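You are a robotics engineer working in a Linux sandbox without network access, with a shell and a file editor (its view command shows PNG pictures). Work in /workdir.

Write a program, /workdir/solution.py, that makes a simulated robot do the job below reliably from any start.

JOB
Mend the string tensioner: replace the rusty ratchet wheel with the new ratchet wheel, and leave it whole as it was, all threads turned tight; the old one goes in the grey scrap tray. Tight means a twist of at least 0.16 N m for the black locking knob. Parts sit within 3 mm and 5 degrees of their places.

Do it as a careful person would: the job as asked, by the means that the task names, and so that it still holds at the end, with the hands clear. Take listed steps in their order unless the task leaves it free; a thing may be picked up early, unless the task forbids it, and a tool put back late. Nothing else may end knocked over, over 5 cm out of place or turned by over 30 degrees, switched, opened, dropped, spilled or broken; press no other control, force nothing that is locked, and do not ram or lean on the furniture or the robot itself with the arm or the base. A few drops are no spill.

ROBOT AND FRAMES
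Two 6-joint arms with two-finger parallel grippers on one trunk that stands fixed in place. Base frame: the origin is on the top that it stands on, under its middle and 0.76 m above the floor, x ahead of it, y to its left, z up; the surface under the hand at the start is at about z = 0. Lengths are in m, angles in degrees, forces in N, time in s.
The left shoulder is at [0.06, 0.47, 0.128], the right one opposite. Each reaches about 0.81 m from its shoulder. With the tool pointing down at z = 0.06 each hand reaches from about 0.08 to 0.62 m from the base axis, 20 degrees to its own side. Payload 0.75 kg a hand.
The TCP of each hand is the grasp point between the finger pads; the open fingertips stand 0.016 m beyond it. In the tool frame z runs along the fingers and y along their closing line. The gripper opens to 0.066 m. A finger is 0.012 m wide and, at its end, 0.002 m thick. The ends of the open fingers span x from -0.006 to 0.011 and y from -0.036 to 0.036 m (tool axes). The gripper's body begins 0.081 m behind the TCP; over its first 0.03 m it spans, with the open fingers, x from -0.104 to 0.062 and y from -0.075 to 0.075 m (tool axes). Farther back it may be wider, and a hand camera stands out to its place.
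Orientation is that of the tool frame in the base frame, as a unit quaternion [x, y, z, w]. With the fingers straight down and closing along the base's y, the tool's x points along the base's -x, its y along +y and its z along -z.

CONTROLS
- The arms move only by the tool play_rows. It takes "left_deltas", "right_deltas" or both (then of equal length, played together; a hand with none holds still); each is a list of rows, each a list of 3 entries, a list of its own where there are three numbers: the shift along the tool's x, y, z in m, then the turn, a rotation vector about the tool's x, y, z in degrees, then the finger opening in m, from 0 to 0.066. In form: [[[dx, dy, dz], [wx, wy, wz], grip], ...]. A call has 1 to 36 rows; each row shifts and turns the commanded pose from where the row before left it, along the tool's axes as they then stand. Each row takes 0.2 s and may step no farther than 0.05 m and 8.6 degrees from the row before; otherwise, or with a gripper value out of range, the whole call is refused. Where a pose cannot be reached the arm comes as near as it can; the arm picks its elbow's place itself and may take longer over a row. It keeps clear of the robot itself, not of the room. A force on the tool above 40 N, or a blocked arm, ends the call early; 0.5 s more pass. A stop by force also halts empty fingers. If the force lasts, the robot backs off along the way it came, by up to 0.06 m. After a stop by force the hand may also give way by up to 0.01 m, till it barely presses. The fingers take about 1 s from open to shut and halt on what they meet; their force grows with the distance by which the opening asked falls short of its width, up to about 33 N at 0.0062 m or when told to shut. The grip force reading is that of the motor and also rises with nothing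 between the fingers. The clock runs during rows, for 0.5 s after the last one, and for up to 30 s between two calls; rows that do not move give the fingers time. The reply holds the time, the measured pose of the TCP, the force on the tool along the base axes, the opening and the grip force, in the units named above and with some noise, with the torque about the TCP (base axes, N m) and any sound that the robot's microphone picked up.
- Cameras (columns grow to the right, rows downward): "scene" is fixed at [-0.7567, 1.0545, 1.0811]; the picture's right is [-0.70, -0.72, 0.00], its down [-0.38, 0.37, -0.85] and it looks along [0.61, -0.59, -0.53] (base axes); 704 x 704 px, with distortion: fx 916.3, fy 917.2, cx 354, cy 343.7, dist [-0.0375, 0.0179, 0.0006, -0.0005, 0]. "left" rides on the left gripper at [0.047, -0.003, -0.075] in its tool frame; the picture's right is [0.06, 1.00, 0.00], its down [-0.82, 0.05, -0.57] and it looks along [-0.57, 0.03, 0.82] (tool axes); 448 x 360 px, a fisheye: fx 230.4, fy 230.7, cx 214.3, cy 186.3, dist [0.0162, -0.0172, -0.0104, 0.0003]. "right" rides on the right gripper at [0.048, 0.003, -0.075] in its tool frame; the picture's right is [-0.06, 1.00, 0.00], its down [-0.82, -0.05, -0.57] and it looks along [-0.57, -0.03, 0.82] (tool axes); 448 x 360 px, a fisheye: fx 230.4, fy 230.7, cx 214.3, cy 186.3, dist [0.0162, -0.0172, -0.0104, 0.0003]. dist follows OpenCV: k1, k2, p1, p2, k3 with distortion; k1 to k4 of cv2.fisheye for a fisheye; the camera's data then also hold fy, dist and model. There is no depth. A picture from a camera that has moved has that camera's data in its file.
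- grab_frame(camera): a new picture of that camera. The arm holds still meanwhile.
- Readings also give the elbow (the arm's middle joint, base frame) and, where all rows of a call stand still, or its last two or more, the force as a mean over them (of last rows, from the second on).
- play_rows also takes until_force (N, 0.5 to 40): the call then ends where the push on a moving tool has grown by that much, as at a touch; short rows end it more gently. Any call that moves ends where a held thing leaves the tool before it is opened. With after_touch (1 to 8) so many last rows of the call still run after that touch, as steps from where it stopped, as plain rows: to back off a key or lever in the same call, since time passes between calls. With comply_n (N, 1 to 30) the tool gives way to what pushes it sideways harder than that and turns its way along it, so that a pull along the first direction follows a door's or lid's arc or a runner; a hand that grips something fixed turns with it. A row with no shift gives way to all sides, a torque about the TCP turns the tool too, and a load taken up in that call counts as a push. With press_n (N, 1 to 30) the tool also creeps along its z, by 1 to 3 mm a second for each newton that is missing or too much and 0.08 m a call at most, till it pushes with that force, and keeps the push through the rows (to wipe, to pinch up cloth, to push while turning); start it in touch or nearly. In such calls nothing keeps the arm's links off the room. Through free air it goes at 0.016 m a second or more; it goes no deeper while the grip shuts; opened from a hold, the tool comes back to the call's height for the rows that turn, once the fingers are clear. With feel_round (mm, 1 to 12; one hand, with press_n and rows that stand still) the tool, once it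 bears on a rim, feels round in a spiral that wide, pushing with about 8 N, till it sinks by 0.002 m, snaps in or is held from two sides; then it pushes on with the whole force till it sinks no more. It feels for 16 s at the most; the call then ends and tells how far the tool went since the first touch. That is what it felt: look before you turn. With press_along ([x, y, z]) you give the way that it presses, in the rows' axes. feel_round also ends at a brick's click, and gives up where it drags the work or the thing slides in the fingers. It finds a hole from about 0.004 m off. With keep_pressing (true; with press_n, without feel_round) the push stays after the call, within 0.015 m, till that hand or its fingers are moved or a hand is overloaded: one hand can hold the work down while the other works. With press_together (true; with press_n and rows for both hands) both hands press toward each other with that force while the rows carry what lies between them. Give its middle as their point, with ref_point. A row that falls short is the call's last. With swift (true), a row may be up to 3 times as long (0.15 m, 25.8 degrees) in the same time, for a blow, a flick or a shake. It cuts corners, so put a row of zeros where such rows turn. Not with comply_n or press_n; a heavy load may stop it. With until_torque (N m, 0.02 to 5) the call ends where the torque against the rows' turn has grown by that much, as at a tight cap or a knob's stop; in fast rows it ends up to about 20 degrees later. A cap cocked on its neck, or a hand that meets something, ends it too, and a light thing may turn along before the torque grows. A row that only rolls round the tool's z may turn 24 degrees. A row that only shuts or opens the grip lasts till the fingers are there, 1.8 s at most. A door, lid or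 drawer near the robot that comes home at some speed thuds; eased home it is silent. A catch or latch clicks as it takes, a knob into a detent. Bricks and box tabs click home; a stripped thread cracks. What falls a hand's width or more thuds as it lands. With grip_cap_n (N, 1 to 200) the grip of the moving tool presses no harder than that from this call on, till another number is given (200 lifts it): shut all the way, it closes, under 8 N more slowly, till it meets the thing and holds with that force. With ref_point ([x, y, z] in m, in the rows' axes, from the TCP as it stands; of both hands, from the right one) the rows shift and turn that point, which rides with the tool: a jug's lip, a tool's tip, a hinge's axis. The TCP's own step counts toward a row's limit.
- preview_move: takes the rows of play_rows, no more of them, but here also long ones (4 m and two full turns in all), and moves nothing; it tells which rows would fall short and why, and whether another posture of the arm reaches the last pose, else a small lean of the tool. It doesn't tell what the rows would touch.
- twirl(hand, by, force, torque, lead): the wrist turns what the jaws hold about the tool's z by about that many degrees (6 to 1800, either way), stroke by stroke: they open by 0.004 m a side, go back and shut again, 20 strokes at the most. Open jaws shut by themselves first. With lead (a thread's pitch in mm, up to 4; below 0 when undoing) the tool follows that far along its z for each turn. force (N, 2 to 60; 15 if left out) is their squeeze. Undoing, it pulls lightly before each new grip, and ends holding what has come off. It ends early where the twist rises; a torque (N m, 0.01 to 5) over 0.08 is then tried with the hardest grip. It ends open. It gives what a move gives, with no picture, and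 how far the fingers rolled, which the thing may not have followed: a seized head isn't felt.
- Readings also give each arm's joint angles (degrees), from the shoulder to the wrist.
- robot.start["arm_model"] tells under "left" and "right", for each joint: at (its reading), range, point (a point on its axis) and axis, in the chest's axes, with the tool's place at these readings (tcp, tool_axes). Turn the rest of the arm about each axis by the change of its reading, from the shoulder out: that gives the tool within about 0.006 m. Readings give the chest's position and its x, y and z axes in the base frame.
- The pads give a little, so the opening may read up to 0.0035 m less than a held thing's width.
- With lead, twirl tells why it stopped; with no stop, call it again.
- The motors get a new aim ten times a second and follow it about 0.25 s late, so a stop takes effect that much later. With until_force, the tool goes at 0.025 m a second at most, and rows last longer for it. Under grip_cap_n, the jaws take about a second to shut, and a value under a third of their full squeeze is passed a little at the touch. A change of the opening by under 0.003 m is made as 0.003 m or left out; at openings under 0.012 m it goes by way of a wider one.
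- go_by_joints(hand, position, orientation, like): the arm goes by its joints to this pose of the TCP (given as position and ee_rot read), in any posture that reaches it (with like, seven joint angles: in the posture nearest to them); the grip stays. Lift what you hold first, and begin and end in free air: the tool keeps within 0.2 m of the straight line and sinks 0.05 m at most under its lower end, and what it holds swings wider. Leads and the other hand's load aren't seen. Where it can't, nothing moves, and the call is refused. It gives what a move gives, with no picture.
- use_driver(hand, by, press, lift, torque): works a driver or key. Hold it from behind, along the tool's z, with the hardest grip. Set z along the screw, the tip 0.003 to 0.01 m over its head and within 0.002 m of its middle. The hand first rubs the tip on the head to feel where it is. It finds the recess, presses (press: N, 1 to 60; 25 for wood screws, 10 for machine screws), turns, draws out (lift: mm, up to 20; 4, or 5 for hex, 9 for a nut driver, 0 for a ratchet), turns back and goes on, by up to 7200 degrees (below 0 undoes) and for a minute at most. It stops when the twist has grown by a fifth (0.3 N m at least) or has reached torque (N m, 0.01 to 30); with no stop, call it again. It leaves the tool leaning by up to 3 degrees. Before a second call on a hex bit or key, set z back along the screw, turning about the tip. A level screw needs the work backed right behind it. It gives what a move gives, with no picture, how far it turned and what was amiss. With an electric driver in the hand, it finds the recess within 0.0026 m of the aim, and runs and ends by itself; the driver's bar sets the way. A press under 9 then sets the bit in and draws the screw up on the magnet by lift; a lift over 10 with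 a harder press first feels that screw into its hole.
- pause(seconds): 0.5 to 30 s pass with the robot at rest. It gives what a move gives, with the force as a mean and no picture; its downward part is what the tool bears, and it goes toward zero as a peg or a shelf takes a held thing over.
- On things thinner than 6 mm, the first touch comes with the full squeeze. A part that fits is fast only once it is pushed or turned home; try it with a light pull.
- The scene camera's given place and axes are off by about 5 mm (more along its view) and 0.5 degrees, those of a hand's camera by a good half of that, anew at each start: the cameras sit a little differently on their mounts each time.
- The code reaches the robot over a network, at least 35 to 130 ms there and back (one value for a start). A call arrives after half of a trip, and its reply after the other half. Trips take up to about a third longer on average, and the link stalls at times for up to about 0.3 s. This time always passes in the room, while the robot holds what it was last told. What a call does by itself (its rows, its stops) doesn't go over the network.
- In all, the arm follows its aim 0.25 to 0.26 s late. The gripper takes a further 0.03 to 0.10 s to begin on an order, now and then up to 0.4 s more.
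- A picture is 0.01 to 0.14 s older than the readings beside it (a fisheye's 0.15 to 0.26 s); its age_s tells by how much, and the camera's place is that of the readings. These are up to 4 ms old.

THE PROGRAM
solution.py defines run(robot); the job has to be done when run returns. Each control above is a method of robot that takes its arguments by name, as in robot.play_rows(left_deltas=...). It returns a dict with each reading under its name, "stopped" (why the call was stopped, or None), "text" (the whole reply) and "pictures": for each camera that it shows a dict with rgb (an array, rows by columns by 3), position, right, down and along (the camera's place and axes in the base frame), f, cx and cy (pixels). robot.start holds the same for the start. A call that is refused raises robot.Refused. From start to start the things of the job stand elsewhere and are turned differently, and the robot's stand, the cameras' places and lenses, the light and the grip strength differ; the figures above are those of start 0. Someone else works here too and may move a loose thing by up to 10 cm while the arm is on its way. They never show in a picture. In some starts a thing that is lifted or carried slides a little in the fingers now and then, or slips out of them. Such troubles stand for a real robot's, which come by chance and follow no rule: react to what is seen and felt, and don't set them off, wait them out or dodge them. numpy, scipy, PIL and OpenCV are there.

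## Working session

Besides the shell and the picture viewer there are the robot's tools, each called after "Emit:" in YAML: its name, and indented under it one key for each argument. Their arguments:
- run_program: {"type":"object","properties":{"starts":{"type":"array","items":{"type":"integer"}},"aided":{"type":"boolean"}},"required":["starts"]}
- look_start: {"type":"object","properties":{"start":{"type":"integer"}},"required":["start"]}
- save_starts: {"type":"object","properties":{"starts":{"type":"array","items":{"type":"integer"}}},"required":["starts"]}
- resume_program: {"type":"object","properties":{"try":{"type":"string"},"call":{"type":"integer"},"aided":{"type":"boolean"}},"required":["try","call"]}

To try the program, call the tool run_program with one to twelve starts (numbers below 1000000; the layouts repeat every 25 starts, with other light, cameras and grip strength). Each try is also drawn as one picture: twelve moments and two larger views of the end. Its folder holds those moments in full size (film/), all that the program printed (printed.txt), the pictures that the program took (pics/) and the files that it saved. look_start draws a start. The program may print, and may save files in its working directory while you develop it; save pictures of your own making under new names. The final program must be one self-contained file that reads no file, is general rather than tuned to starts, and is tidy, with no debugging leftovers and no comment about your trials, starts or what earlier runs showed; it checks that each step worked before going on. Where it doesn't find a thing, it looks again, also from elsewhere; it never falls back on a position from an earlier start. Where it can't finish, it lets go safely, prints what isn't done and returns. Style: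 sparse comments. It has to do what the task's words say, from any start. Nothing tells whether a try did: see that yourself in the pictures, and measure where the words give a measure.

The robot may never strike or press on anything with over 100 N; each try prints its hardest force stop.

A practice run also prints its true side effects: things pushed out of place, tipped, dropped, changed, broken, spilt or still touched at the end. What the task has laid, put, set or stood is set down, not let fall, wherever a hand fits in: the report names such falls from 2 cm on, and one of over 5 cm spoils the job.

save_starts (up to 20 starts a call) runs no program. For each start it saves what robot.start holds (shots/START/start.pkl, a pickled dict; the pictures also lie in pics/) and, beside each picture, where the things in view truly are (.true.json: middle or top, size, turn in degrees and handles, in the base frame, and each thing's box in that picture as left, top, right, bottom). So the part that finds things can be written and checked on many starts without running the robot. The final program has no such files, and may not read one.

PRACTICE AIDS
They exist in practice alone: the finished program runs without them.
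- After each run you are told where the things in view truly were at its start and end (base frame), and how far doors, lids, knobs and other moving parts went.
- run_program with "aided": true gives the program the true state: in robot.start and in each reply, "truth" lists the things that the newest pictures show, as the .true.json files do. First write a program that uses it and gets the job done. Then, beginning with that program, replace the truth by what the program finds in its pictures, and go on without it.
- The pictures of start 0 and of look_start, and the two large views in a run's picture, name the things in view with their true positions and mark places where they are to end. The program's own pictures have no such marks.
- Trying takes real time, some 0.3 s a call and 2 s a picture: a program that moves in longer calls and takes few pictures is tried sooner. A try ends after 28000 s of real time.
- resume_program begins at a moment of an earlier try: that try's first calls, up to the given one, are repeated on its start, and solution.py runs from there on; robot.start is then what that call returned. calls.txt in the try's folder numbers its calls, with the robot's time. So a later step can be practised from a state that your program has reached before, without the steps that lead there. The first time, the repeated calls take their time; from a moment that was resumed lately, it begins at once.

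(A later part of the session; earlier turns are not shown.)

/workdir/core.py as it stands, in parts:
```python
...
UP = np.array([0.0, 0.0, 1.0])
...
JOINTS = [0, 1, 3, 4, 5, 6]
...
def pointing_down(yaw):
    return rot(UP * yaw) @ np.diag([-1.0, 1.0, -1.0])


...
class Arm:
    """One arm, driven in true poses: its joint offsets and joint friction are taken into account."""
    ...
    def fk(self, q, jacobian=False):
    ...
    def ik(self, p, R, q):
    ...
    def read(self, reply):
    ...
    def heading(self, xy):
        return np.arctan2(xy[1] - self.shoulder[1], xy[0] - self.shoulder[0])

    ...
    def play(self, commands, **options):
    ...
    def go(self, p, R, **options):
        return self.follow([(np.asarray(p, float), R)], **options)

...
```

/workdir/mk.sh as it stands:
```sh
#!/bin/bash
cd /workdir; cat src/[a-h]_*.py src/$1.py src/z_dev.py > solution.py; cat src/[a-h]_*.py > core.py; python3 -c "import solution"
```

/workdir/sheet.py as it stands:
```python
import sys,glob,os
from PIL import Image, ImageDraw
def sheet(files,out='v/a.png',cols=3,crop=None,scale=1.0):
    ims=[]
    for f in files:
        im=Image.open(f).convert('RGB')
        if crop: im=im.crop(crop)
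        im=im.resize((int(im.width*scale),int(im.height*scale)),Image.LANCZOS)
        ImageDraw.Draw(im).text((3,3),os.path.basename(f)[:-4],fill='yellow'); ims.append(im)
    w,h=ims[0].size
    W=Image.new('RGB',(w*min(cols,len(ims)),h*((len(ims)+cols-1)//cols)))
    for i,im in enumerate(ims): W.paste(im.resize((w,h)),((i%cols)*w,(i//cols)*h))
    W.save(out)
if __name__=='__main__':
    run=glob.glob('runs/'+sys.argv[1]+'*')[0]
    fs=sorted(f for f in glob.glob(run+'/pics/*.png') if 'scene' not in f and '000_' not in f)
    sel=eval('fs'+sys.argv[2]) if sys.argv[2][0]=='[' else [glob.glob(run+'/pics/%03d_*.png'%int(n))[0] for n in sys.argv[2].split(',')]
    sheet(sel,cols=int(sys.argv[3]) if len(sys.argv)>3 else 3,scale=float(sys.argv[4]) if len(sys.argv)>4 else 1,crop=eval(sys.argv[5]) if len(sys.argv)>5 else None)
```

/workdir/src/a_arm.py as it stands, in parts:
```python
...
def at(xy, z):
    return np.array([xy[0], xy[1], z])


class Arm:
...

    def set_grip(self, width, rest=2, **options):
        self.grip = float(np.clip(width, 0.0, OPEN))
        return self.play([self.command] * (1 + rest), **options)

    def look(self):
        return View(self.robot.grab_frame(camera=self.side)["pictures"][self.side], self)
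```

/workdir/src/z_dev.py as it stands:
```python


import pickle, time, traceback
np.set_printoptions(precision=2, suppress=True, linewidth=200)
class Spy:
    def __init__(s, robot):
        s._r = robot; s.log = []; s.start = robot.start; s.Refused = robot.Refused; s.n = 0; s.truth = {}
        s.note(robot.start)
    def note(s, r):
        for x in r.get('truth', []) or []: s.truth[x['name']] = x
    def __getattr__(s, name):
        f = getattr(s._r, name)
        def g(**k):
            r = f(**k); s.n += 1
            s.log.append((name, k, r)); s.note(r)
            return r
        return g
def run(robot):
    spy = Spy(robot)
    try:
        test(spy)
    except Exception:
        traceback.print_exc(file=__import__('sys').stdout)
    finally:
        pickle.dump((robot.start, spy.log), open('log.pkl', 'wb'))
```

Emit:
run_program:
  starts: [9]

```text
start 9: the program ran to its end; ended at 50 s after 40 calls; force stops 0; side effects: none; picture: runs/006_start9/film.png
truly, at the start (base frame, m): tensioner base middle [0.23, -0.052, 0.061], turned -63.0 degrees; new ratchet wheel middle [0.218, 0.247, 0.015], turned 39.0 degrees; brass drum half middle [0.23, -0.052, 0.052], turned -63.0 degrees; blue drum half middle [0.23, -0.052, 0.066], turned -63.0 degrees; white nylon collar middle [0.23, -0.052, 0.081], turned -63.0 degrees; red hand wheel middle [0.23, -0.052, 0.098], turned -63.0 degrees; black locking knob middle [0.23, -0.052, 0.12], turned -63.0 degrees; rusty ratchet wheel middle [0.23, -0.052, 0.038], turned -63.0 degrees; winder scrap top [0.315, -0.302, 0.004], turned -78.0 degrees; grey scrap tray middle [0.315, -0.302, 0.016], turned -78.0 degrees; string hook middle [0.403, 0.603, 0.006], turned 96.0 degrees; stringing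 awl middle [0.396, 0.667, 0.006], turned 70.0 degrees; tensioner leaflet middle [0.535, -0.148, 0.133], turned -84.0 degrees; purple racket string middle [0.64, 0.457, 0.001]; spare part board middle [0.256, 0.265, 0.01], turned -67.0 degrees; torn-off packet strip middle [0.614, 0.664, 0.0], its own corners [[0.663, 0.64, 0.0], [0.669, 0.658, 0.0], [0.565, 0.688, 0.0], [0.56, 0.67, 0.0]], 100% lying open
truly, at the end (base frame, m): tensioner base middle [0.23, -0.052, 0.061], turned -63.0 degrees; new ratchet wheel middle [0.218, 0.247, 0.015], turned 39.0 degrees; brass drum half middle [0.23, -0.052, 0.052], turned -63.0 degrees; blue drum half middle [0.23, -0.052, 0.066], turned -63.0 degrees; white nylon collar middle [0.23, -0.052, 0.081], turned -63.0 degrees; red hand wheel middle [0.23, -0.052, 0.098], turned -63.0 degrees; black locking knob middle [0.23, -0.052, 0.12], turned -63.0 degrees; rusty ratchet wheel middle [0.23, -0.052, 0.038], turned -63.0 degrees; string hook middle [0.403, 0.603, 0.006], turned 96.0 degrees; grey scrap tray middle [0.315, -0.302, 0.016], turned -78.0 degrees; stringing awl middle [0.396, 0.667, 0.006], turned 70.0 degrees; tensioner leaflet middle [0.535, -0.148, 0.133], turned -84.0 degrees; spare part board middle [0.256, 0.265, 0.01], turned -67.0 degrees; purple racket string middle [0.64, 0.457, 0.001]; torn-off packet strip middle [0.614, 0.664, 0.0], its own corners [[0.663, 0.64, 0.0], [0.669, 0.658, 0.0], [0.565, 0.688, 0.0], [0.56, 0.67, 0.0]], 100% lying open; clipper lever middle [0.508, 0.772, 0.013], turned to -0.0 degrees (shut 0.0, open 16.0)
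truly, parts that move: clipper lever turns from 0 (shut) to 16 (open) degrees: -0 at the start, -0 to -0 on the way, -0 at the end
0]] 4.0
```

```bash
cd /workdir; cat runs/006*/printed.txt; python3 -c "
import pickle,glob,numpy as np
np.set_printoptions(precision=2,suppress=True,linewidth=200)
o=pickle.load(open(glob.glob('runs/006*/steps.pkl')[0],'rb'))
for c,q,r in o:
    print(np.degrees(c-o[0][0]),np.degrees(q-o[0][0]),r['right_position'],r['right_elbow'][2],r['right_mean force'])
"
```

```text
0]] 4.0
[0. 0. 0. 0. 0. 0.] [ 0.14  0.27  0.05 -0.    0.25  0.15] [0.2287, -0.0504, 0.1676] 0.392 [0.39, 1.6, 3.81]
[1.  2.5 1.5 1.  1.  1. ] [0.84 2.57 1.63 0.7  0.63 0.85] [0.2188, -0.0537, 0.1417] 0.385 [1.69, 0.13, 2.4]
[1.05 2.55 1.55 1.05 1.05 1.05] [0.87 2.61 1.85 0.71 0.73 0.85] [0.2181, -0.0548, 0.1403] 0.385 [1.51, 0.79, 3.18]
[1.1 2.6 1.6 1.1 1.1 1.1] [0.87 2.66 1.99 0.71 0.71 0.85] [0.2179, -0.0552, 0.1393] 0.385 [1.82, 0.16, 3.84]
[1.15 2.65 1.65 1.15 1.15 1.15] [0.87 2.68 2.1  0.71 0.71 0.85] [0.2177, -0.0557, 0.1386] 0.385 [1.59, 0.51, 3.2]
[1.2 2.7 1.7 1.2 1.2 1.2] [0.88 2.7  2.13 0.72 0.72 0.95] [0.2176, -0.0558, 0.1383] 0.385 [2.17, -0.78, 2.99]
[1.25 2.75 1.75 1.25 1.25 1.25] [0.84 2.91 2.19 0.8  1.06 0.95] [0.2171, -0.0572, 0.1365] 0.3841 [-0.69, -7.24, -0.22]
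[1.3 2.8 1.8 1.3 1.3 1.3] [0.84 2.95 2.17 0.8  1.08 1.15] [0.2171, -0.0572, 0.1363] 0.3841 [2.33, -2.85, 2.38]
[1.35 2.85 1.85 1.35 1.35 1.35] [0.85 2.95 2.22 0.8  1.04 1.15] [0.217, -0.0572, 0.1361] 0.3841 [2.9, -0.74, 4.0]
[1.4 2.9 1.9 1.4 1.4 1.4] [0.9  3.03 2.42 0.88 1.05 1.25] [0.2161, -0.0578, 0.1345] 0.3839 [1.23, -3.84, 1.76]
[1.45 2.95 1.95 1.45 1.45 1.45] [0.9  3.03 2.42 0.88 1.05 1.25] [0.2161, -0.0578, 0.1345] 0.3839 [2.04, -3.66, 2.73]
[1.5 3.  2.  1.5 1.5 1.5] [0.91 3.08 2.44 0.88 1.04 1.75] [0.216, -0.0578, 0.134] 0.3839 [1.51, -4.86, 2.26]
[1.55 3.05 2.05 1.55 1.55 1.55] [0.93 3.3  2.43 0.89 1.42 1.75] [0.2154, -0.0589, 0.1325] 0.3829 [0.33, -7.62, 0.16]
[1.6 3.1 2.1 1.6 1.6 1.6] [0.93 3.35 2.36 0.89 1.47 1.75] [0.2154, -0.0588, 0.1325] 0.3829 [0.48, -8.46, 0.78]
[1.52 2.85 1.98 1.52 1.52 1.52] [0.93 3.36 2.36 0.89 1.47 1.75] [0.2154, -0.0588, 0.1324] 0.3829 [2.25, -3.03, 2.14]
[1.44 2.6  1.86 1.44 1.44 1.44] [0.93 3.37 2.35 0.89 1.46 1.75] [0.2154, -0.0587, 0.1324] 0.3829 [1.02, -5.24, -0.61]
[1.36 2.35 1.74 1.36 1.36 1.36] [0.92 3.38 2.11 0.89 1.62 1.75] [0.2157, -0.0582, 0.1335] 0.3829 [-1.01, -10.56, -4.11]
[1.28 2.1  1.62 1.28 1.28 1.28] [0.89 3.41 2.04 0.97 1.63 1.75] [0.2158, -0.058, 0.1336] 0.3829 [0.6, -3.88, -0.78]
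[1.2  1.85 1.5  1.2  1.2  1.2 ] [0.85 3.39 2.02 1.   1.62 1.25] [0.216, -0.0579, 0.1338] 0.3829 [0.02, -4.1, -2.12]
[1.12 1.6  1.38 1.12 1.12 1.12] [0.83 3.36 2.03 1.   1.45 1.35] [0.2163, -0.0575, 0.134] 0.3829 [-0.07, -3.6, -2.26]
[1.04 1.35 1.26 1.04 1.04 1.04] [0.83 3.35 1.96 0.79 0.97 1.25] [0.2177, -0.056, 0.1342] 0.3829 [1.59, 1.91, -1.55]
[0.96 1.1  1.14 0.96 0.96 0.96] [0.83 3.34 1.44 0.79 1.06 1.15] [0.2184, -0.0542, 0.1368] 0.3829 [-0.32, -3.21, -5.19]
[0.88 0.85 1.02 0.88 0.88 0.88] [0.81 3.28 1.35 0.79 1.05 0.65] [0.2187, -0.0538, 0.1377] 0.3829 [0.09, 0.41, -3.88]
[0.8 0.6 0.9 0.8 0.8 0.8] [0.78 3.21 1.32 0.82 0.91 0.65] [0.219, -0.0532, 0.1383] 0.3831 [2.12, 5.36, -1.79]
[0.72 0.35 0.78 0.72 0.72 0.72] [0.78 2.98 1.21 0.81 0.92 0.65] [0.2192, -0.0529, 0.1406] 0.3839 [-0.1, 1.6, -4.18]
[0.64 0.1  0.66 0.64 0.64 0.64] [0.72 2.47 1.13 0.69 0.74 0.55] [0.2204, -0.0525, 0.1449] 0.385 [1.55, 5.48, -1.85]
[ 0.56 -0.15  0.54  0.56  0.56  0.56] [0.56 2.47 0.71 0.71 0.82 0.35] [0.222, -0.0515, 0.1471] 0.385 [-0.39, 0.26, -4.42]
[ 0.48 -0.4   0.42  0.48  0.48  0.48] [0.55 2.04 0.71 0.4  0.73 0.35] [0.2231, -0.0518, 0.1504] 0.3868 [2.06, 6.8, -0.81]
[ 0.48 -0.4   0.42  0.48  0.48  0.48] [0.54 1.99 0.72 0.4  0.72 0.35] [0.2232, -0.0518, 0.1507] 0.3868 [2.63, 7.52, -0.65]
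[ 0.48 -0.4   0.42  0.48  0.48  0.48] [0.54 1.95 0.74 0.4  0.66 0.35] [0.2232, -0.0518, 0.1509] 0.3868 [2.38, 7.26, -0.48]
[ 0.48 -0.4   0.42  0.48  0.48  0.48] [0.51 1.91 0.75 0.48 0.63 0.35] [0.2232, -0.0517, 0.1512] 0.3869 [2.55, 6.83, -0.35]
[ 0.48 -0.4   0.42  0.48  0.48  0.48] [0.49 1.88 0.73 0.48 0.63 0.35] [0.2234, -0.0517, 0.1515] 0.3869 [2.37, 6.8, -0.41]
[ 0.18 -0.7   0.12  0.18  0.18  0.18] [0.22 1.53 0.74 0.39 0.16 0.05] [0.2262, -0.0513, 0.1542] 0.3881 [2.24, 6.8, -0.52]
[-0.12 -1.   -0.18 -0.12 -0.12 -0.12] [-0.07  1.49  0.45 -0.01  0.15 -0.15] [0.23, -0.0515, 0.1559] 0.388 [-0.05, 0.99, -3.5]
[-0.42 -1.3  -0.48 -0.42 -0.42 -0.42] [-0.38  1.    0.3  -0.21 -0.4  -0.45] [0.2338, -0.0505, 0.1605] 0.39 [1.15, 4.13, -2.08]
[-0.42 -1.3  -0.48 -0.42 -0.42 -0.42] [-0.39  0.99  0.22 -0.21 -0.38 -0.45] [0.234, -0.0504, 0.161] 0.39 [0.7, 2.82, -2.36]
[-0.42 -1.3  -0.48 -0.42 -0.42 -0.42] [-0.4   0.89  0.24 -0.22 -0.47 -0.45] [0.2342, -0.0503, 0.1617] 0.39 [0.93, 2.95, -2.21]
[-0.42 -1.3  -0.48 -0.42 -0.42 -0.42] [-0.38  0.85  0.22 -0.31 -0.46 -0.45] [0.2343, -0.0503, 0.1621] 0.39 [0.79, 3.63, -1.82]
```

```bash
cd /workdir; cat > an5.py <<'EOF'
import pickle,glob,numpy as np
from core import *
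np.set_printoptions(precision=2,suppress=True,linewidth=200)
d=glob.glob('runs/006*')[0]
o=pickle.load(open(d+'/steps.pkl','rb'));st,log=pickle.load(open(d+'/log.pkl','rb'))
class R: start=st
A=Arm(R,'right')
E=[];T=[]
for c,q,r in o:
    qq=np.radians(r['right_joint angles'])[JOINTS]
    p,Rm,J=A.fk(q,True)
    w=p-Rm[:,2]*0.1997
    Jw=J[:3]+np.cross(J[3:].T,w-p).T
    tau=Jw[:,:3].T@r['right_mean force']
    t2=J[3:,3:].T@r['right_ft_torque']
    E.append(np.degrees(qq-c));T.append(np.r_[tau,t2])
    print(np.degrees(c-o[0][0])[:3],np.degrees(qq-o[0][0]),E[-1],T[-1])
E=np.array(E);T=np.array(T)
for j in range(6):
    A_=np.c_[E[:,j],np.ones(len(E))]
    x=np.linalg.lstsq(A_,T[:,j],rcond=None)[0]
    print(j,x,'kp',x[0]*57.3,'res',np.std(A_@x-T[:,j]))
EOF
python3 an5.py
```

```text
[0. 0. 0.] [ 0.14  0.26  0.04 -0.    0.25  0.15] [ 0.14  0.26  0.04 -0.    0.25  0.15] [ 0.11 -1.34 -1.18 -0.06  0.28 -0.01]
[1.  2.5 1.5] [0.84 2.56 1.64 0.7  0.65 0.85] [-0.16  0.06  0.14 -0.3  -0.35 -0.15] [-0.71 -0.95 -0.74  0.01 -0.19 -0.02]
[1.05 2.55 1.55] [0.84 2.56 1.84 0.7  0.75 0.85] [-0.21  0.01  0.29 -0.35 -0.3  -0.2 ] [-0.52 -1.2  -1.   -0.05  0.01 -0.04]
[1.1 2.6 1.6] [0.84 2.66 2.04 0.7  0.75 0.85] [-0.26  0.06  0.44 -0.4  -0.35 -0.25] [-0.76 -1.61 -1.18 -0.11 -0.08 -0.03]
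[1.15 2.65 1.65] [0.84 2.66 2.14 0.7  0.75 0.85] [-0.31  0.01  0.49 -0.45 -0.4  -0.3 ] [-0.6  -1.26 -1.   -0.12  0.07 -0.01]
[1.2 2.7 1.7] [0.84 2.66 2.14 0.7  0.75 0.95] [-0.36 -0.04  0.44 -0.5  -0.45 -0.25] [-1.07 -1.37 -0.89 -0.09  0.01 -0.03]
[1.25 2.75 1.75] [0.84 2.86 2.14 0.8  1.05 0.95] [-0.41  0.11  0.39 -0.45 -0.2  -0.3 ] [-0.91 -1.35  0.41 -0.1  -0.28 -0.02]
[1.3 2.8 1.8] [0.84 2.96 2.14 0.8  1.05 1.15] [-0.46  0.16  0.34 -0.5  -0.25 -0.15] [-1.48 -1.48 -0.61 -0.07 -0.06 -0.04]
[1.35 2.85 1.85] [0.84 2.96 2.24 0.8  1.05 1.15] [-0.51  0.11  0.39 -0.55 -0.3  -0.2 ] [-1.38 -1.78 -1.2  -0.03  0.11 -0.03]
[1.4 2.9 1.9] [0.94 3.06 2.44 0.9  1.05 1.25] [-0.46  0.16  0.54 -0.5  -0.35 -0.15] [-1.17 -1.46 -0.36 -0.06 -0.27 -0.01]
[1.45 2.95 1.95] [0.94 3.06 2.44 0.9  1.05 1.25] [-0.51  0.11  0.49 -0.55 -0.4  -0.2 ] [-1.49 -1.81 -0.67  0.   -0.02  0.03]
[1.5 3.  2. ] [0.94 3.06 2.44 0.9  1.05 1.75] [-0.56  0.06  0.44 -0.6  -0.45  0.25] [-1.47 -1.86 -0.46 -0.03 -0.14 -0.01]
[1.55 3.05 2.05] [0.94 3.26 2.44 0.9  1.45 1.75] [-0.61  0.21  0.39 -0.65 -0.1   0.2 ] [-1.42 -1.49  0.32 -0.16 -0.25 -0.03]
[1.6 3.1 2.1] [0.94 3.36 2.34 0.9  1.45 1.75] [-0.66  0.26  0.24 -0.7  -0.15  0.15] [-1.62 -1.93  0.17 -0.08 -0.27  0.04]
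[1.52 2.85 1.98] [0.94 3.36 2.34 0.9  1.45 1.75] [-0.58  0.51  0.36 -0.62 -0.07  0.23] [-1.48 -1.4  -0.53 -0.15  0.1   0.07]
[1.44 2.6  1.86] [0.94 3.36 2.34 0.9  1.45 1.75] [-0.5   0.76  0.48 -0.54  0.01  0.31] [-1.32 -0.63  0.42  0.06 -0.01  0.05]
[1.36 2.35 1.74] [0.94 3.36 2.14 0.9  1.65 1.75] [-0.42  1.01  0.4  -0.46  0.29  0.39] [-1.33 -0.17  1.74 -0.04 -0.22  0.03]
[1.28 2.1  1.62] [0.94 3.36 2.04 1.   1.65 1.75] [-0.34  1.26  0.42 -0.28  0.37  0.47] [-0.91 -0.33  0.4  -0.05  0.17  0.06]
[1.2  1.85 1.5 ] [0.84 3.36 2.04 1.   1.65 1.25] [-0.36  1.51  0.54 -0.2   0.45  0.05] [-0.7   0.21  0.82 -0.    0.2   0.05]
[1.12 1.6  1.38] [0.84 3.36 2.04 1.   1.45 1.35] [-0.28  1.76  0.66 -0.12  0.33  0.23] [-0.58  0.36  0.84  0.06  0.3   0.08]
[1.04 1.35 1.26] [0.84 3.36 1.94 0.8  0.95 1.25] [-0.2   2.01  0.68 -0.24 -0.09  0.21] [-0.37  1.2   0.34  0.04  0.28  0.03]
[0.96 1.1  1.14] [0.84 3.36 1.44 0.8  1.05 1.15] [-0.12  2.26  0.3  -0.16  0.09  0.19] [-0.4   1.77  1.68  0.03 -0.27  0.04]
[0.88 0.85 1.02] [0.84 3.26 1.34 0.8  1.05 0.65] [-0.04  2.41  0.32 -0.08  0.17 -0.23] [ 0.03  1.89  1.13 -0.03  0.02  0.01]
[0.8 0.6 0.9] [0.74 3.16 1.34 0.8  0.95 0.65] [-0.06  2.56  0.44 -0.    0.15 -0.15] [-0.02  2.04  0.26 -0.02  0.2   0.  ]
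[0.72 0.35 0.78] [0.74 2.96 1.24 0.8  0.95 0.65] [ 0.02  2.61  0.46  0.08  0.23 -0.07] [ 0.31  2.25  1.17 -0.   -0.07  0.01]
[0.64 0.1  0.66] [0.74 2.46 1.14 0.7  0.75 0.55] [ 0.1   2.36  0.48  0.06  0.11 -0.09] [0.25 2.08 0.31 0.04 0.26 0.01]
[ 0.56 -0.15  0.54] [0.54 2.46 0.74 0.7  0.85 0.35] [-0.02  2.61  0.2   0.14  0.29 -0.21] [ 0.21  2.07  1.31  0.05 -0.22  0.02]
[ 0.48 -0.4   0.42] [0.54 2.06 0.74 0.4  0.75 0.35] [ 0.06  2.46  0.32 -0.08  0.27 -0.13] [ 0.26  1.94 -0.02 -0.03  0.29  0.04]
[ 0.48 -0.4   0.42] [0.54 1.96 0.74 0.4  0.75 0.35] [ 0.06  2.36  0.32 -0.08  0.27 -0.13] [ 0.14  2.07 -0.1  -0.03  0.25  0.04]
[ 0.48 -0.4   0.42] [0.54 1.96 0.74 0.4  0.65 0.35] [ 0.06  2.36  0.32 -0.08  0.17 -0.13] [ 0.21  1.92 -0.14 -0.05  0.25  0.03]
[ 0.48 -0.4   0.42] [0.54 1.86 0.74 0.5  0.65 0.35] [ 0.06  2.26  0.32  0.02  0.17 -0.13] [ 0.06  1.78 -0.16 -0.03  0.18  0.  ]
[ 0.48 -0.4   0.42] [0.54 1.86 0.74 0.5  0.65 0.35] [ 0.06  2.26  0.32  0.02  0.17 -0.13] [ 0.14  1.79 -0.14 -0.03  0.19 -0.01]
[ 0.18 -0.7   0.12] [0.24 1.56 0.74 0.4  0.15 0.05] [ 0.06  2.26  0.62  0.22 -0.03 -0.13] [ 0.21  1.85 -0.09  0.07  0.31  0.02]
[-0.12 -1.   -0.18] [-0.06  1.46  0.44 -0.    0.15 -0.15] [ 0.06  2.46  0.62  0.12  0.27 -0.03] [0.19 1.81 1.01 0.07 0.13 0.02]
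[-0.42 -1.3  -0.48] [-0.36  0.96  0.34 -0.2  -0.35 -0.45] [ 0.06  2.26  0.82  0.22  0.07 -0.03] [ 0.23  1.94  0.5   0.06  0.21 -0.  ]
[-0.42 -1.3  -0.48] [-0.36  0.96  0.24 -0.2  -0.35 -0.45] [ 0.06  2.26  0.72  0.22  0.07 -0.03] [0.2  1.75 0.62 0.07 0.2  0.04]
[-0.42 -1.3  -0.48] [-0.36  0.86  0.24 -0.2  -0.45 -0.45] [ 0.06  2.16  0.72  0.22 -0.03 -0.03] [0.12 1.73 0.57 0.07 0.19 0.03]
[-0.42 -1.3  -0.48] [-0.36  0.86  0.24 -0.3  -0.45 -0.45] [ 0.06  2.16  0.72  0.12 -0.03 -0.03] [ 0.3   1.69  0.44  0.02  0.16 -0.02]
0 [2.65 0.03] kp 152.11093997588875 res 0.14265726233515166
1 [ 1.5  -1.71] kp 85.98460415132874 res 0.27854935581117224
2 [ 1.24 -0.44] kp 71.29995361540345 res 0.7554453209896819
3 [0.15 0.01] kp 8.379676154109884 res 0.045149996347510775
4 [0.32 0.05] kp 18.257918733681766 res 0.17363516269420523
5 [0.09 0.02] kp 4.878322537477058 res 0.027099823780183475
```

```bash
cd /workdir; cat > src/t2.py <<'EOF'

def test(robot):
    L, A = Arm(robot, 'left'), Arm(robot, 'right')
    c = np.array([0.36,-0.12,0.14])
    R = pointing_down(A.heading(c))
    A.learning = False
    A.go(c+UP*0.08, R, step=0.04)
    A.go(c, R, step=0.04)
    q = A.ik(c, R, A.q)
    r = A.read(robot.go_by_joints(hand='right', position=c.tolist(), orientation=Rotation.from_matrix(R).as_quat().tolist()))
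    A.command = q.copy()
    out = []
    def step(d, rest=2):
        A.play([A.command + np.radians(d)] * (1 + rest))
        out.append((A.command.copy(), A.q.copy(), A.reply))
    step(np.zeros(6))
    step(np.array([1, 2.5, 1.5, 1, 1, 1.]))
    for i in range(12): step(np.ones(6) * 0.06)
    for i in range(14): step(-np.array([0.08, 0.25, 0.12, 0.08, 0.08, 0.08]))
    for i in range(3): step(-np.ones(6) * 0.3)
    for i in range(2): step(np.zeros(6))
    pickle.dump(out, open('steps.pkl', 'wb'))
EOF
./mk.sh t2; sed -i 's/runs\/006/runs\/007/; s/print(np.degrees(c-o\[0\]\[0\])\[:3\],np.degrees(qq-o\[0\]\[0\]),E\[-1\],T\[-1\])/print(np.degrees(qq-o[0][0]).round(1),E[-1],T[-1][:3])/' an5.py
```

```text
(no output)
```

Emit:
run_program:
  starts: [9]

```text
start 9: the program ran to its end; ended at 45 s after 36 calls; force stops 0; side effects: none; picture: runs/007_start9/film.png
truly, at the start (base frame, m): tensioner base middle [0.23, -0.052, 0.061], turned -63.0 degrees; new ratchet wheel middle [0.218, 0.247, 0.015], turned 39.0 degrees; brass drum half middle [0.23, -0.052, 0.052], turned -63.0 degrees; blue drum half middle [0.23, -0.052, 0.066], turned -63.0 degrees; white nylon collar middle [0.23, -0.052, 0.081], turned -63.0 degrees; red hand wheel middle [0.23, -0.052, 0.098], turned -63.0 degrees; black locking knob middle [0.23, -0.052, 0.12], turned -63.0 degrees; rusty ratchet wheel middle [0.23, -0.052, 0.038], turned -63.0 degrees; winder scrap top [0.315, -0.302, 0.004], turned -78.0 degrees; grey scrap tray middle [0.315, -0.302, 0.016], turned -78.0 degrees; string hook middle [0.403, 0.603, 0.006], turned 96.0 degrees; stringing awl middle [0.396, 0.667, 0.006], turned 70.0 degrees; tensioner leaflet middle [0.535, -0.148, 0.133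], turned -84.0 degrees; purple racket string middle [0.64, 0.457, 0.001]; spare part board middle [0.256, 0.265, 0.01], turned -67.0 degrees; torn-off packet strip middle [0.614, 0.664, 0.0], its own corners [[0.663, 0.64, 0.0], [0.669, 0.658, 0.0], [0.565, 0.688, 0.0], [0.56, 0.67, 0.0]], 100% lying open
truly, at the end (base frame, m): tensioner base middle [0.23, -0.052, 0.061], turned -63.0 degrees; new ratchet wheel middle [0.218, 0.247, 0.015], turned 39.0 degrees; brass drum half middle [0.23, -0.052, 0.052], turned -63.0 degrees; blue drum half middle [0.23, -0.052, 0.066], turned -63.0 degrees; white nylon collar middle [0.23, -0.052, 0.081], turned -63.0 degrees; red hand wheel middle [0.23, -0.052, 0.098], turned -63.0 degrees; black locking knob middle [0.23, -0.052, 0.12], turned -63.0 degrees; rusty ratchet wheel middle [0.23, -0.052, 0.038], turned -63.0 degrees; winder scrap top [0.315, -0.302, 0.004], turned -78.0 degrees; tensioner leaflet middle [0.535, -0.148, 0.133], turned -84.0 degrees; grey scrap tray middle [0.315, -0.302, 0.016], turned -78.0 degrees; string hook middle [0.403, 0.603, 0.006], turned 96.0 degrees; stringing awl middle [0.396, 0.667, 0.006], turned 70.0 degrees; purple racket string middle [0.64, 0.457, 0.001]; spare part board middle [0.256, 0.265, 0.01], turned -67.0 degrees; torn-off packet strip middle [0.614, 0.664, 0.0], its own corners [[0.663, 0.64, 0.0], [0.669, 0.658, 0.0], [0.565, 0.688, 0.0], [0.56, 0.67, 0.0]], 100% lying open
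```

```bash
cd /workdir; python3 an5.py
```

```text
[ 0.1  0.1  0.1 -0.3 -0.   0.3] [ 0.1   0.13  0.14 -0.3  -0.03  0.35] [-0.24 -1.19 -0.87]
[0.8 2.6 1.8 0.7 0.5 0.8] [-0.2   0.13  0.34 -0.3  -0.53 -0.15] [-0.13 -0.85 -0.66]
[0.9 2.9 1.8 1.1 1.  0.9] [-0.16  0.37  0.28  0.04 -0.09 -0.11] [-0.16 -1.16  0.06]
[0.9 2.9 1.8 1.1 1.  1. ] [-0.22  0.31  0.22 -0.02 -0.15 -0.07] [-0.18 -0.73 -0.62]
[1.  2.9 2.  1.1 1.  1.1] [-0.18  0.25  0.36 -0.08 -0.21 -0.03] [-0.15 -0.77 -0.9 ]
[1.1 2.9 2.1 1.1 0.9 1.2] [-0.14  0.19  0.4  -0.14 -0.37  0.01] [-0.36 -1.06 -1.08]
[1.1 3.  2.1 1.1 1.4 1.4] [-0.2   0.23  0.34 -0.2   0.07  0.15] [-0.42 -0.99  0.67]
[1.3 3.1 2.1 1.1 1.4 1.5] [-0.06  0.27  0.28 -0.26  0.01  0.19] [-0.39 -1.27 -0.34]
[1.3 3.1 2.3 1.4 1.4 1.5] [-0.12  0.21  0.42 -0.02 -0.05  0.13] [-0.2  -1.11 -0.85]
[1.3 3.1 2.3 1.4 1.4 1.5] [-0.18  0.15  0.36 -0.08 -0.11  0.07] [-0.2  -1.03 -0.79]
[1.3 3.1 2.7 1.4 1.1 1.5] [-0.24  0.09  0.7  -0.14 -0.47  0.01] [-0.07 -1.07 -1.17]
[1.4 3.1 2.8 1.4 1.1 1.7] [-0.2   0.03  0.74 -0.2  -0.53  0.15] [-0.16 -0.72 -0.53]
[1.5 3.4 2.7 1.7 1.6 1.5] [-0.16  0.27  0.58  0.04 -0.09 -0.11] [-0.22 -1.02  0.56]
[1.5 3.4 2.7 1.7 1.6 1.6] [-0.22  0.21  0.52 -0.02 -0.15 -0.07] [-0.23 -1.06  0.49]
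[1.5 3.4 2.7 1.7 1.7 1.6] [-0.14  0.46  0.64  0.06  0.03  0.01] [-0.21 -0.74  0.86]
[1.5 3.4 2.6 1.6 1.6 1.6] [-0.06  0.71  0.66  0.04  0.01  0.09] [-0.09 -0.39  0.72]
[1.5 3.4 2.6 1.5 1.6 1.6] [0.02 0.96 0.78 0.02 0.09 0.17] [ 0.16 -0.19  0.47]
[1.4 3.4 2.3 1.5 1.6 1.4] [0.   1.21 0.6  0.1  0.17 0.05] [0.19 0.31 0.95]
[1.4 3.4 2.2 1.3 1.5 1.4] [ 0.08  1.46  0.62 -0.02  0.15  0.13] [-0.02  0.7   0.48]
[1.3 3.4 2.  1.3 1.5 1.3] [0.06 1.71 0.54 0.06 0.23 0.11] [0.36 0.96 0.52]
[1.2 3.4 1.9 1.3 1.1 1.2] [ 0.04  1.96  0.56  0.14 -0.09  0.09] [ 0.26  1.39 -0.14]
[1.1 3.4 1.6 1.3 1.2 1.1] [0.02 2.21 0.38 0.22 0.09 0.07] [0.32 1.49 1.27]
[1.1 3.3 1.6 1.  1.1 1.1] [ 0.1   2.36  0.5  -0.    0.07  0.15] [0.11 2.01 0.32]
[1.1 3.1 1.6 1.  1.  1.1] [0.18 2.41 0.62 0.08 0.05 0.23] [0.33 1.93 0.08]
[0.9 2.8 1.5 1.  0.9 0.9] [0.06 2.36 0.64 0.16 0.03 0.11] [0.21 2.01 0.33]
[0.8 2.5 1.4 1.  0.9 0.8] [0.04 2.31 0.66 0.24 0.11 0.09] [0.14 2.17 0.7 ]
[0.8 2.3 1.4 0.6 0.8 0.7] [ 0.12  2.36  0.78 -0.08  0.09  0.07] [0.08 1.94 0.6 ]
[0.7 2.  1.3 0.6 0.8 0.6] [ 0.1   2.31  0.8  -0.    0.17  0.05] [0.24 2.12 1.14]
[0.5 1.7 1.  0.3 0.6 0.3] [ 0.2   2.31  0.8  -0.    0.27  0.05] [0.19 1.95 0.8 ]
[ 0.   1.5  0.7  0.3  0.4 -0.2] [ 0.    2.41  0.8   0.3   0.37 -0.15] [0.19 1.82 0.87]
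[-0.2  1.   0.5 -0.3 -0.4 -0.4] [ 0.1   2.21  0.9  -0.   -0.13 -0.05] [0.27 1.79 0.48]
[-0.2  0.9  0.4 -0.3 -0.4 -0.4] [ 0.1   2.11  0.8  -0.   -0.13 -0.05] [0.26 1.81 1.15]
[-0.2  0.9  0.4 -0.3 -0.4 -0.4] [ 0.1   2.11  0.8  -0.   -0.13 -0.05] [0.17 1.7  0.95]
0 [1.29 0.04] kp 73.94998206307412 res 0.15170084522774285
1 [ 1.38 -1.3 ] kp 79.19014219481988 res 0.18301189518513422
2 [ 2.02 -0.94] kp 115.69335751267612 res 0.5984979997513701
3 [ 0.07 -0.01] kp 4.249796507065374 res 0.046654643841904146
4 [0.18 0.09] kp 10.362215661728255 res 0.16944931803199142
5 [-0.05  0.01] kp -2.7400628224574697 res 0.02644902673954386
```

```bash
cd /workdir; python3 - <<'EOF'
s=open('src/a_arm.py').read()
s=s.replace('''    def set_grip(self''','''    def roll(self, angle, pace=24.0, **options):
        """Turns the last joint alone; above 0 is clockwise seen from above."""
        n = int(abs(np.degrees(angle)) / pace) + 1
        rows = [[[0, 0, 0], [0, 0, np.degrees(angle) / n], self.grip]] * n + [[[0, 0, 0], [0, 0, 0], self.grip]]
        self.command[5] += angle * np.sign(self.axes[5] @ self.R0[:, 2])
        reply = self.read(self.robot.play_rows(**{self.side + "_deltas": rows}, **options))
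        if reply["stopped"]:
            self.command = self.q.copy()
        return reply["stopped"]

    def set_grip(self''')
open('src/a_arm.py','w').write(s)
EOF
cat > src/t3.py <<'EOF'

def test(robot):
    L, A = Arm(robot, 'left'), Arm(robot, 'right')
    A.errors = np.r_[np.radians([0.06,0.35,-0.75,-2.53,1.78]), np.array([3.03,1.35,-4.76])/1000, 0,0,0]
    A.read(A.reply)
    c = np.array([0.2394,-0.0531])
    def T(n):
        A.look(); x = robot.truth[n]; return x['centre'], x['yaw'], x['tilt']
    def st(tag): print(tag, robot.n, 't', A.reply['time'], A.p*1000, np.degrees(A.R[:2,2]), 'w %.1f' % (A.width*1000), A.reply['right_grip_force'], A.force, A.reply['right_ft_torque'][2], A.reply['stopped'], A.reply['text'].split('chest axes')[1][54:].strip())
    R = pointing_down(A.heading(c))
    A.go(at(c, 0.2), R, step=0.04)
    A.go(at(c, 0.16), R)
    A.learning = False
    A.roll(np.radians(165) - A.q[5]); st('rolled')
    R = pointing_down(A.heading(c) - np.radians(165))
    A.grip = 0.046
    A.go(at(c, 0.134), R, step=0.01); st('down')
    A.look()
    z = 0.134
    for i in range(13):
        A.set_grip(0.0, rest=1, grip_cap_n=20); st('grip')
        A.roll(np.radians(-330)); st('turned')
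        print(T('black locking knob'), robot.truth['tensioner base']['centre'], robot.truth['tensioner base']['yaw'])
        z += 0.00115
        if i >= 5:
            z0 = A.p[2]
            keep = A.command.copy()
            A.go(A.p + UP*0.004, A.R, step=0.002); st('pull')
            k = T('black locking knob'); print(k)
            if k[0][2] > 0.1215 + (i+1)*0.00115 + 0.0015: break
            A.play([keep]*2)
        A.set_grip(0.046, rest=0)
        A.roll(np.radians(330))
        if abs(A.p[2]-z) > 0.002 or np.hypot(*(A.p[:2]-c)) > 0.0012:
            A.go(at(c, z), R); st('fix')
    A.go(at(c, 0.18), A.R); st('up')
    print(T('black locking knob'))
    A.go(at(c+[0,-0.06], 0.2), pointing_down(A.heading(c)))
    print(T('black locking knob'))
    robot.grab_frame(camera='scene')
    pickle.dump((A.command, A.lag_bias), open('state.pkl','wb'))
EOF
./mk.sh t3
```

```text
(no output)
```

Emit:
run_program:
  starts: [9]
  aided: true

```text
start 9: the program ran to its end; ended at 96 s after 52 calls; force stops 0; side effects: winder knob is still touched; picture: runs/008_start9/film.png
truly, at the start (base frame, m): tensioner base middle [0.23, -0.052, 0.061], turned -63.0 degrees; new ratchet wheel middle [0.218, 0.247, 0.015], turned 39.0 degrees; brass drum half middle [0.23, -0.052, 0.052], turned -63.0 degrees; blue drum half middle [0.23, -0.052, 0.066], turned -63.0 degrees; white nylon collar middle [0.23, -0.052, 0.081], turned -63.0 degrees; red hand wheel middle [0.23, -0.052, 0.098], turned -63.0 degrees; black locking knob middle [0.23, -0.052, 0.12], turned -63.0 degrees; rusty ratchet wheel middle [0.23, -0.052, 0.038], turned -63.0 degrees; winder scrap top [0.315, -0.302, 0.004], turned -78.0 degrees; grey scrap tray middle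 [0.315, -0.302, 0.016], turned -78.0 degrees; string hook middle [0.403, 0.603, 0.006], turned 96.0 degrees; stringing awl middle [0.396, 0.667, 0.006], turned 70.0 degrees; tensioner leaflet middle [0.535, -0.148, 0.133], turned -84.0 degrees; purple racket string middle [0.64, 0.457, 0.001]; spare part board middle [0.256, 0.265, 0.01], turned -67.0 degrees; torn-off packet strip middle [0.614, 0.664, 0.0], its own corners [[0.663, 0.64, 0.0], [0.669, 0.658, 0.0], [0.565, 0.688, 0.0], [0.56, 0.67, 0.0]], 100% lying open
truly, at the end (base frame, m): tensioner base middle [0.23, -0.052, 0.061], turned -63.0 degrees; new ratchet wheel middle [0.218, 0.247, 0.015], turned 39.0 degrees; brass drum half middle [0.23, -0.052, 0.052], turned -63.0 degrees; blue drum half middle [0.23, -0.052, 0.066], turned -63.0 degrees; white nylon collar middle [0.23, -0.052, 0.081], turned -63.0 degrees; red hand wheel middle [0.23, -0.052, 0.098], turned -63.0 degrees; black locking knob middle [0.229, -0.112, 0.185], turned -76.0 degrees; rusty ratchet wheel middle [0.23, -0.052, 0.038], turned -63.0 degrees; winder scrap top [0.315, -0.302, 0.004], turned -78.0 degrees; grey scrap tray middle [0.315, -0.302, 0.016], turned -78.0 degrees; string hook middle [0.403, 0.603, 0.006], turned 96.0 degrees; stringing awl middle [0.396, 0.667, 0.006], turned 70.0 degrees; tensioner leaflet middle [0.535, -0.148, 0.133], turned -84.0 degrees; purple racket string middle [0.64, 0.457, 0.001]; spare part board middle [0.256, 0.265, 0.01], turned -67.0 degrees; torn-off packet strip middle [0.614, 0.664, 0.0], its own corners [[0.663, 0.64, 0.0], [0.669, 0.658, 0.0], [0.565, 0.688, 0.0], [0.56, 0.67, 0.0]], 100% lying open
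8 1.18 7.46] -0.01 None 1.0]]
turned 7 t 13.8 [238.88 -53.43 135.18] [0.01 0.2 ] w 33.2 18.8 [-3.2 -5.7  6.2] -0.07 None 1.0]]
([0.23, -0.052, 0.121], -93.0, 0) [0.23, -0.052, 0.061] -63.0
grip 11 t 21.0 [239.15 -53.45 133.44] [-0.01  0.07] w 33.0 19.6 [-0.68 -0.9   3.51] -0.01 None 
turned 12 t 24.6 [239.06 -53.52 134.46] [-0.02  0.11] w 33.0 19.2 [ 0.5  4.3 12.1] -0.03 None 1.0]]
([0.23, -0.052, 0.122], -124.0, 0) [0.23, -0.052, 0.061] -63.0
fix 16 t 31.5 [240.02 -52.88 135.19] [0.13 0.11] w 46.1 0.1 [-3.53 -7.82 -2.97] 0.03 None 
grip 17 t 33.1 [239.15 -52.98 137.26] [-0.23 -0.01] w 33.2 18.4 [-3.94 -7.14 -0.83] 0.0 None 
turned 18 t 36.7 [239.26 -52.85 138.18] [-0.12 -0.12] w 33.2 18.1 [-2.3 -3.9  4.3] -0.06 None 
([0.23, -0.052, 0.124], -154.0, 0) [0.23, -0.052, 0.061] -63.0
grip 22 t 43.9 [239.36 -51.96 137.87] [-0.12  0.07] w 33.2 18.9 [-1.67 -2.87  1.9 ] 0.03 None 
turned 23 t 47.5 [240.16 -52.22 138.84] [0.07 0.04] w 33.0 18.6 [-3.5 -7.7  0.2] -0.04 None 
([0.23, -0.052, 0.125], 176.0, 0) [0.23, -0.052, 0.061] -63.0
fix 27 t 54.4 [237.97 -54.9  137.64] [-0.14 -0.49] w 46.1 0.1 [4.46 9.38 0.35] -0.01 None 
grip 28 t 56.0 [238.9  -55.25 137.91] [ 0.   -0.48] w 33.2 18.7 [ 4.54  8.18 -0.44] 0.01 None 1.0]]
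turned 29 t 59.6 [238.01 -54.81 138.84] [ 0.07 -0.23] w 33.2 17.8 [ 6.2 11.3  2.7] -0.05 None 
([0.23, -0.052, 0.126], 147.0, 0) [0.23, -0.052, 0.061] -63.0
fix 33 t 66.4 [240.57 -50.72 142.14] [0.35 0.68] w 46.1 0.1 [-3.83 -7.33 -2.15] 0.03 None 
grip 34 t 68.1 [239.61 -50.27 142.05] [0.07 0.76] w 33.0 19.0 [-3.17 -4.67  0.84] -0.02 None 
turned 35 t 71.7 [240.82 -51.3  142.83] [0.25 0.52] w 33.0 19.1 [-1.8 -3.5  4.9] -0.06 None 
([0.23, -0.052, 0.127], 116.0, 0) [0.23, -0.052, 0.061] -63.0
pull 37 t 73.4 [240.61 -51.78 144.86] [0.03 0.23] w 33.0 18.9 [ -2.64  -5.   -19.39] -0.07 None 1.0]]
([0.23, -0.052, 0.127], 116.0, 0)
fix 42 t 81.3 [241.34 -55.1  140.29] [ 0.56 -0.39] w 46.1 0.0 [4.43 9.13 0.05] 0.0 None 
grip 43 t 82.9 [238.91 -54.88 140.5 ] [ 0.4  -0.47] w 33.2 19.0 [ 3.7   9.39 -0.38] 0.0 None 1.0]]
turned 44 t 86.5 [238.24 -54.01 141.91] [ 0.48 -0.21] w 33.0 19.3 [ 0.4  4.8 -0.2] 0.02 None 
([0.23, -0.053, 0.128], 88.0, 1) [0.23, -0.052, 0.061] -63.0
pull 46 t 88.2 [238.27 -54.25 146.06] [ 0.39 -0.42] w 33.0 18.7 [-0.32  0.9  -5.28] -0.04 None 
([0.23, -0.053, 0.132], 88.0, 1)
up 48 t 89.8 [238.88 -53.04 180.73] [ 0.41 -0.39] w 33.0 18.9 [ 0.09  1.59 -4.4 ] -0.01 None 
([0.231, -0.052, 0.167], 88.0, 1)
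([0.229, -0.112, 0.185], -76.0, 1)
```

```bash
cd /workdir; python3 sheet.py 008 '[-3:]' 3 1.9 '(90,0,350,260)'; python3 -c "
from PIL import Image
import glob
a=Image.open('v/a.png');b=Image.open(sorted(glob.glob('runs/008*/pics/*scene.png'))[-1]).crop((200,270,400,470)).resize((494,494),Image.LANCZOS)
W=Image.new('RGB',(a.width+494,494));W.paste(a,(0,0));W.paste(b,(a.width,0));W.save('v/a.png')"
```

```text
(no output)
```

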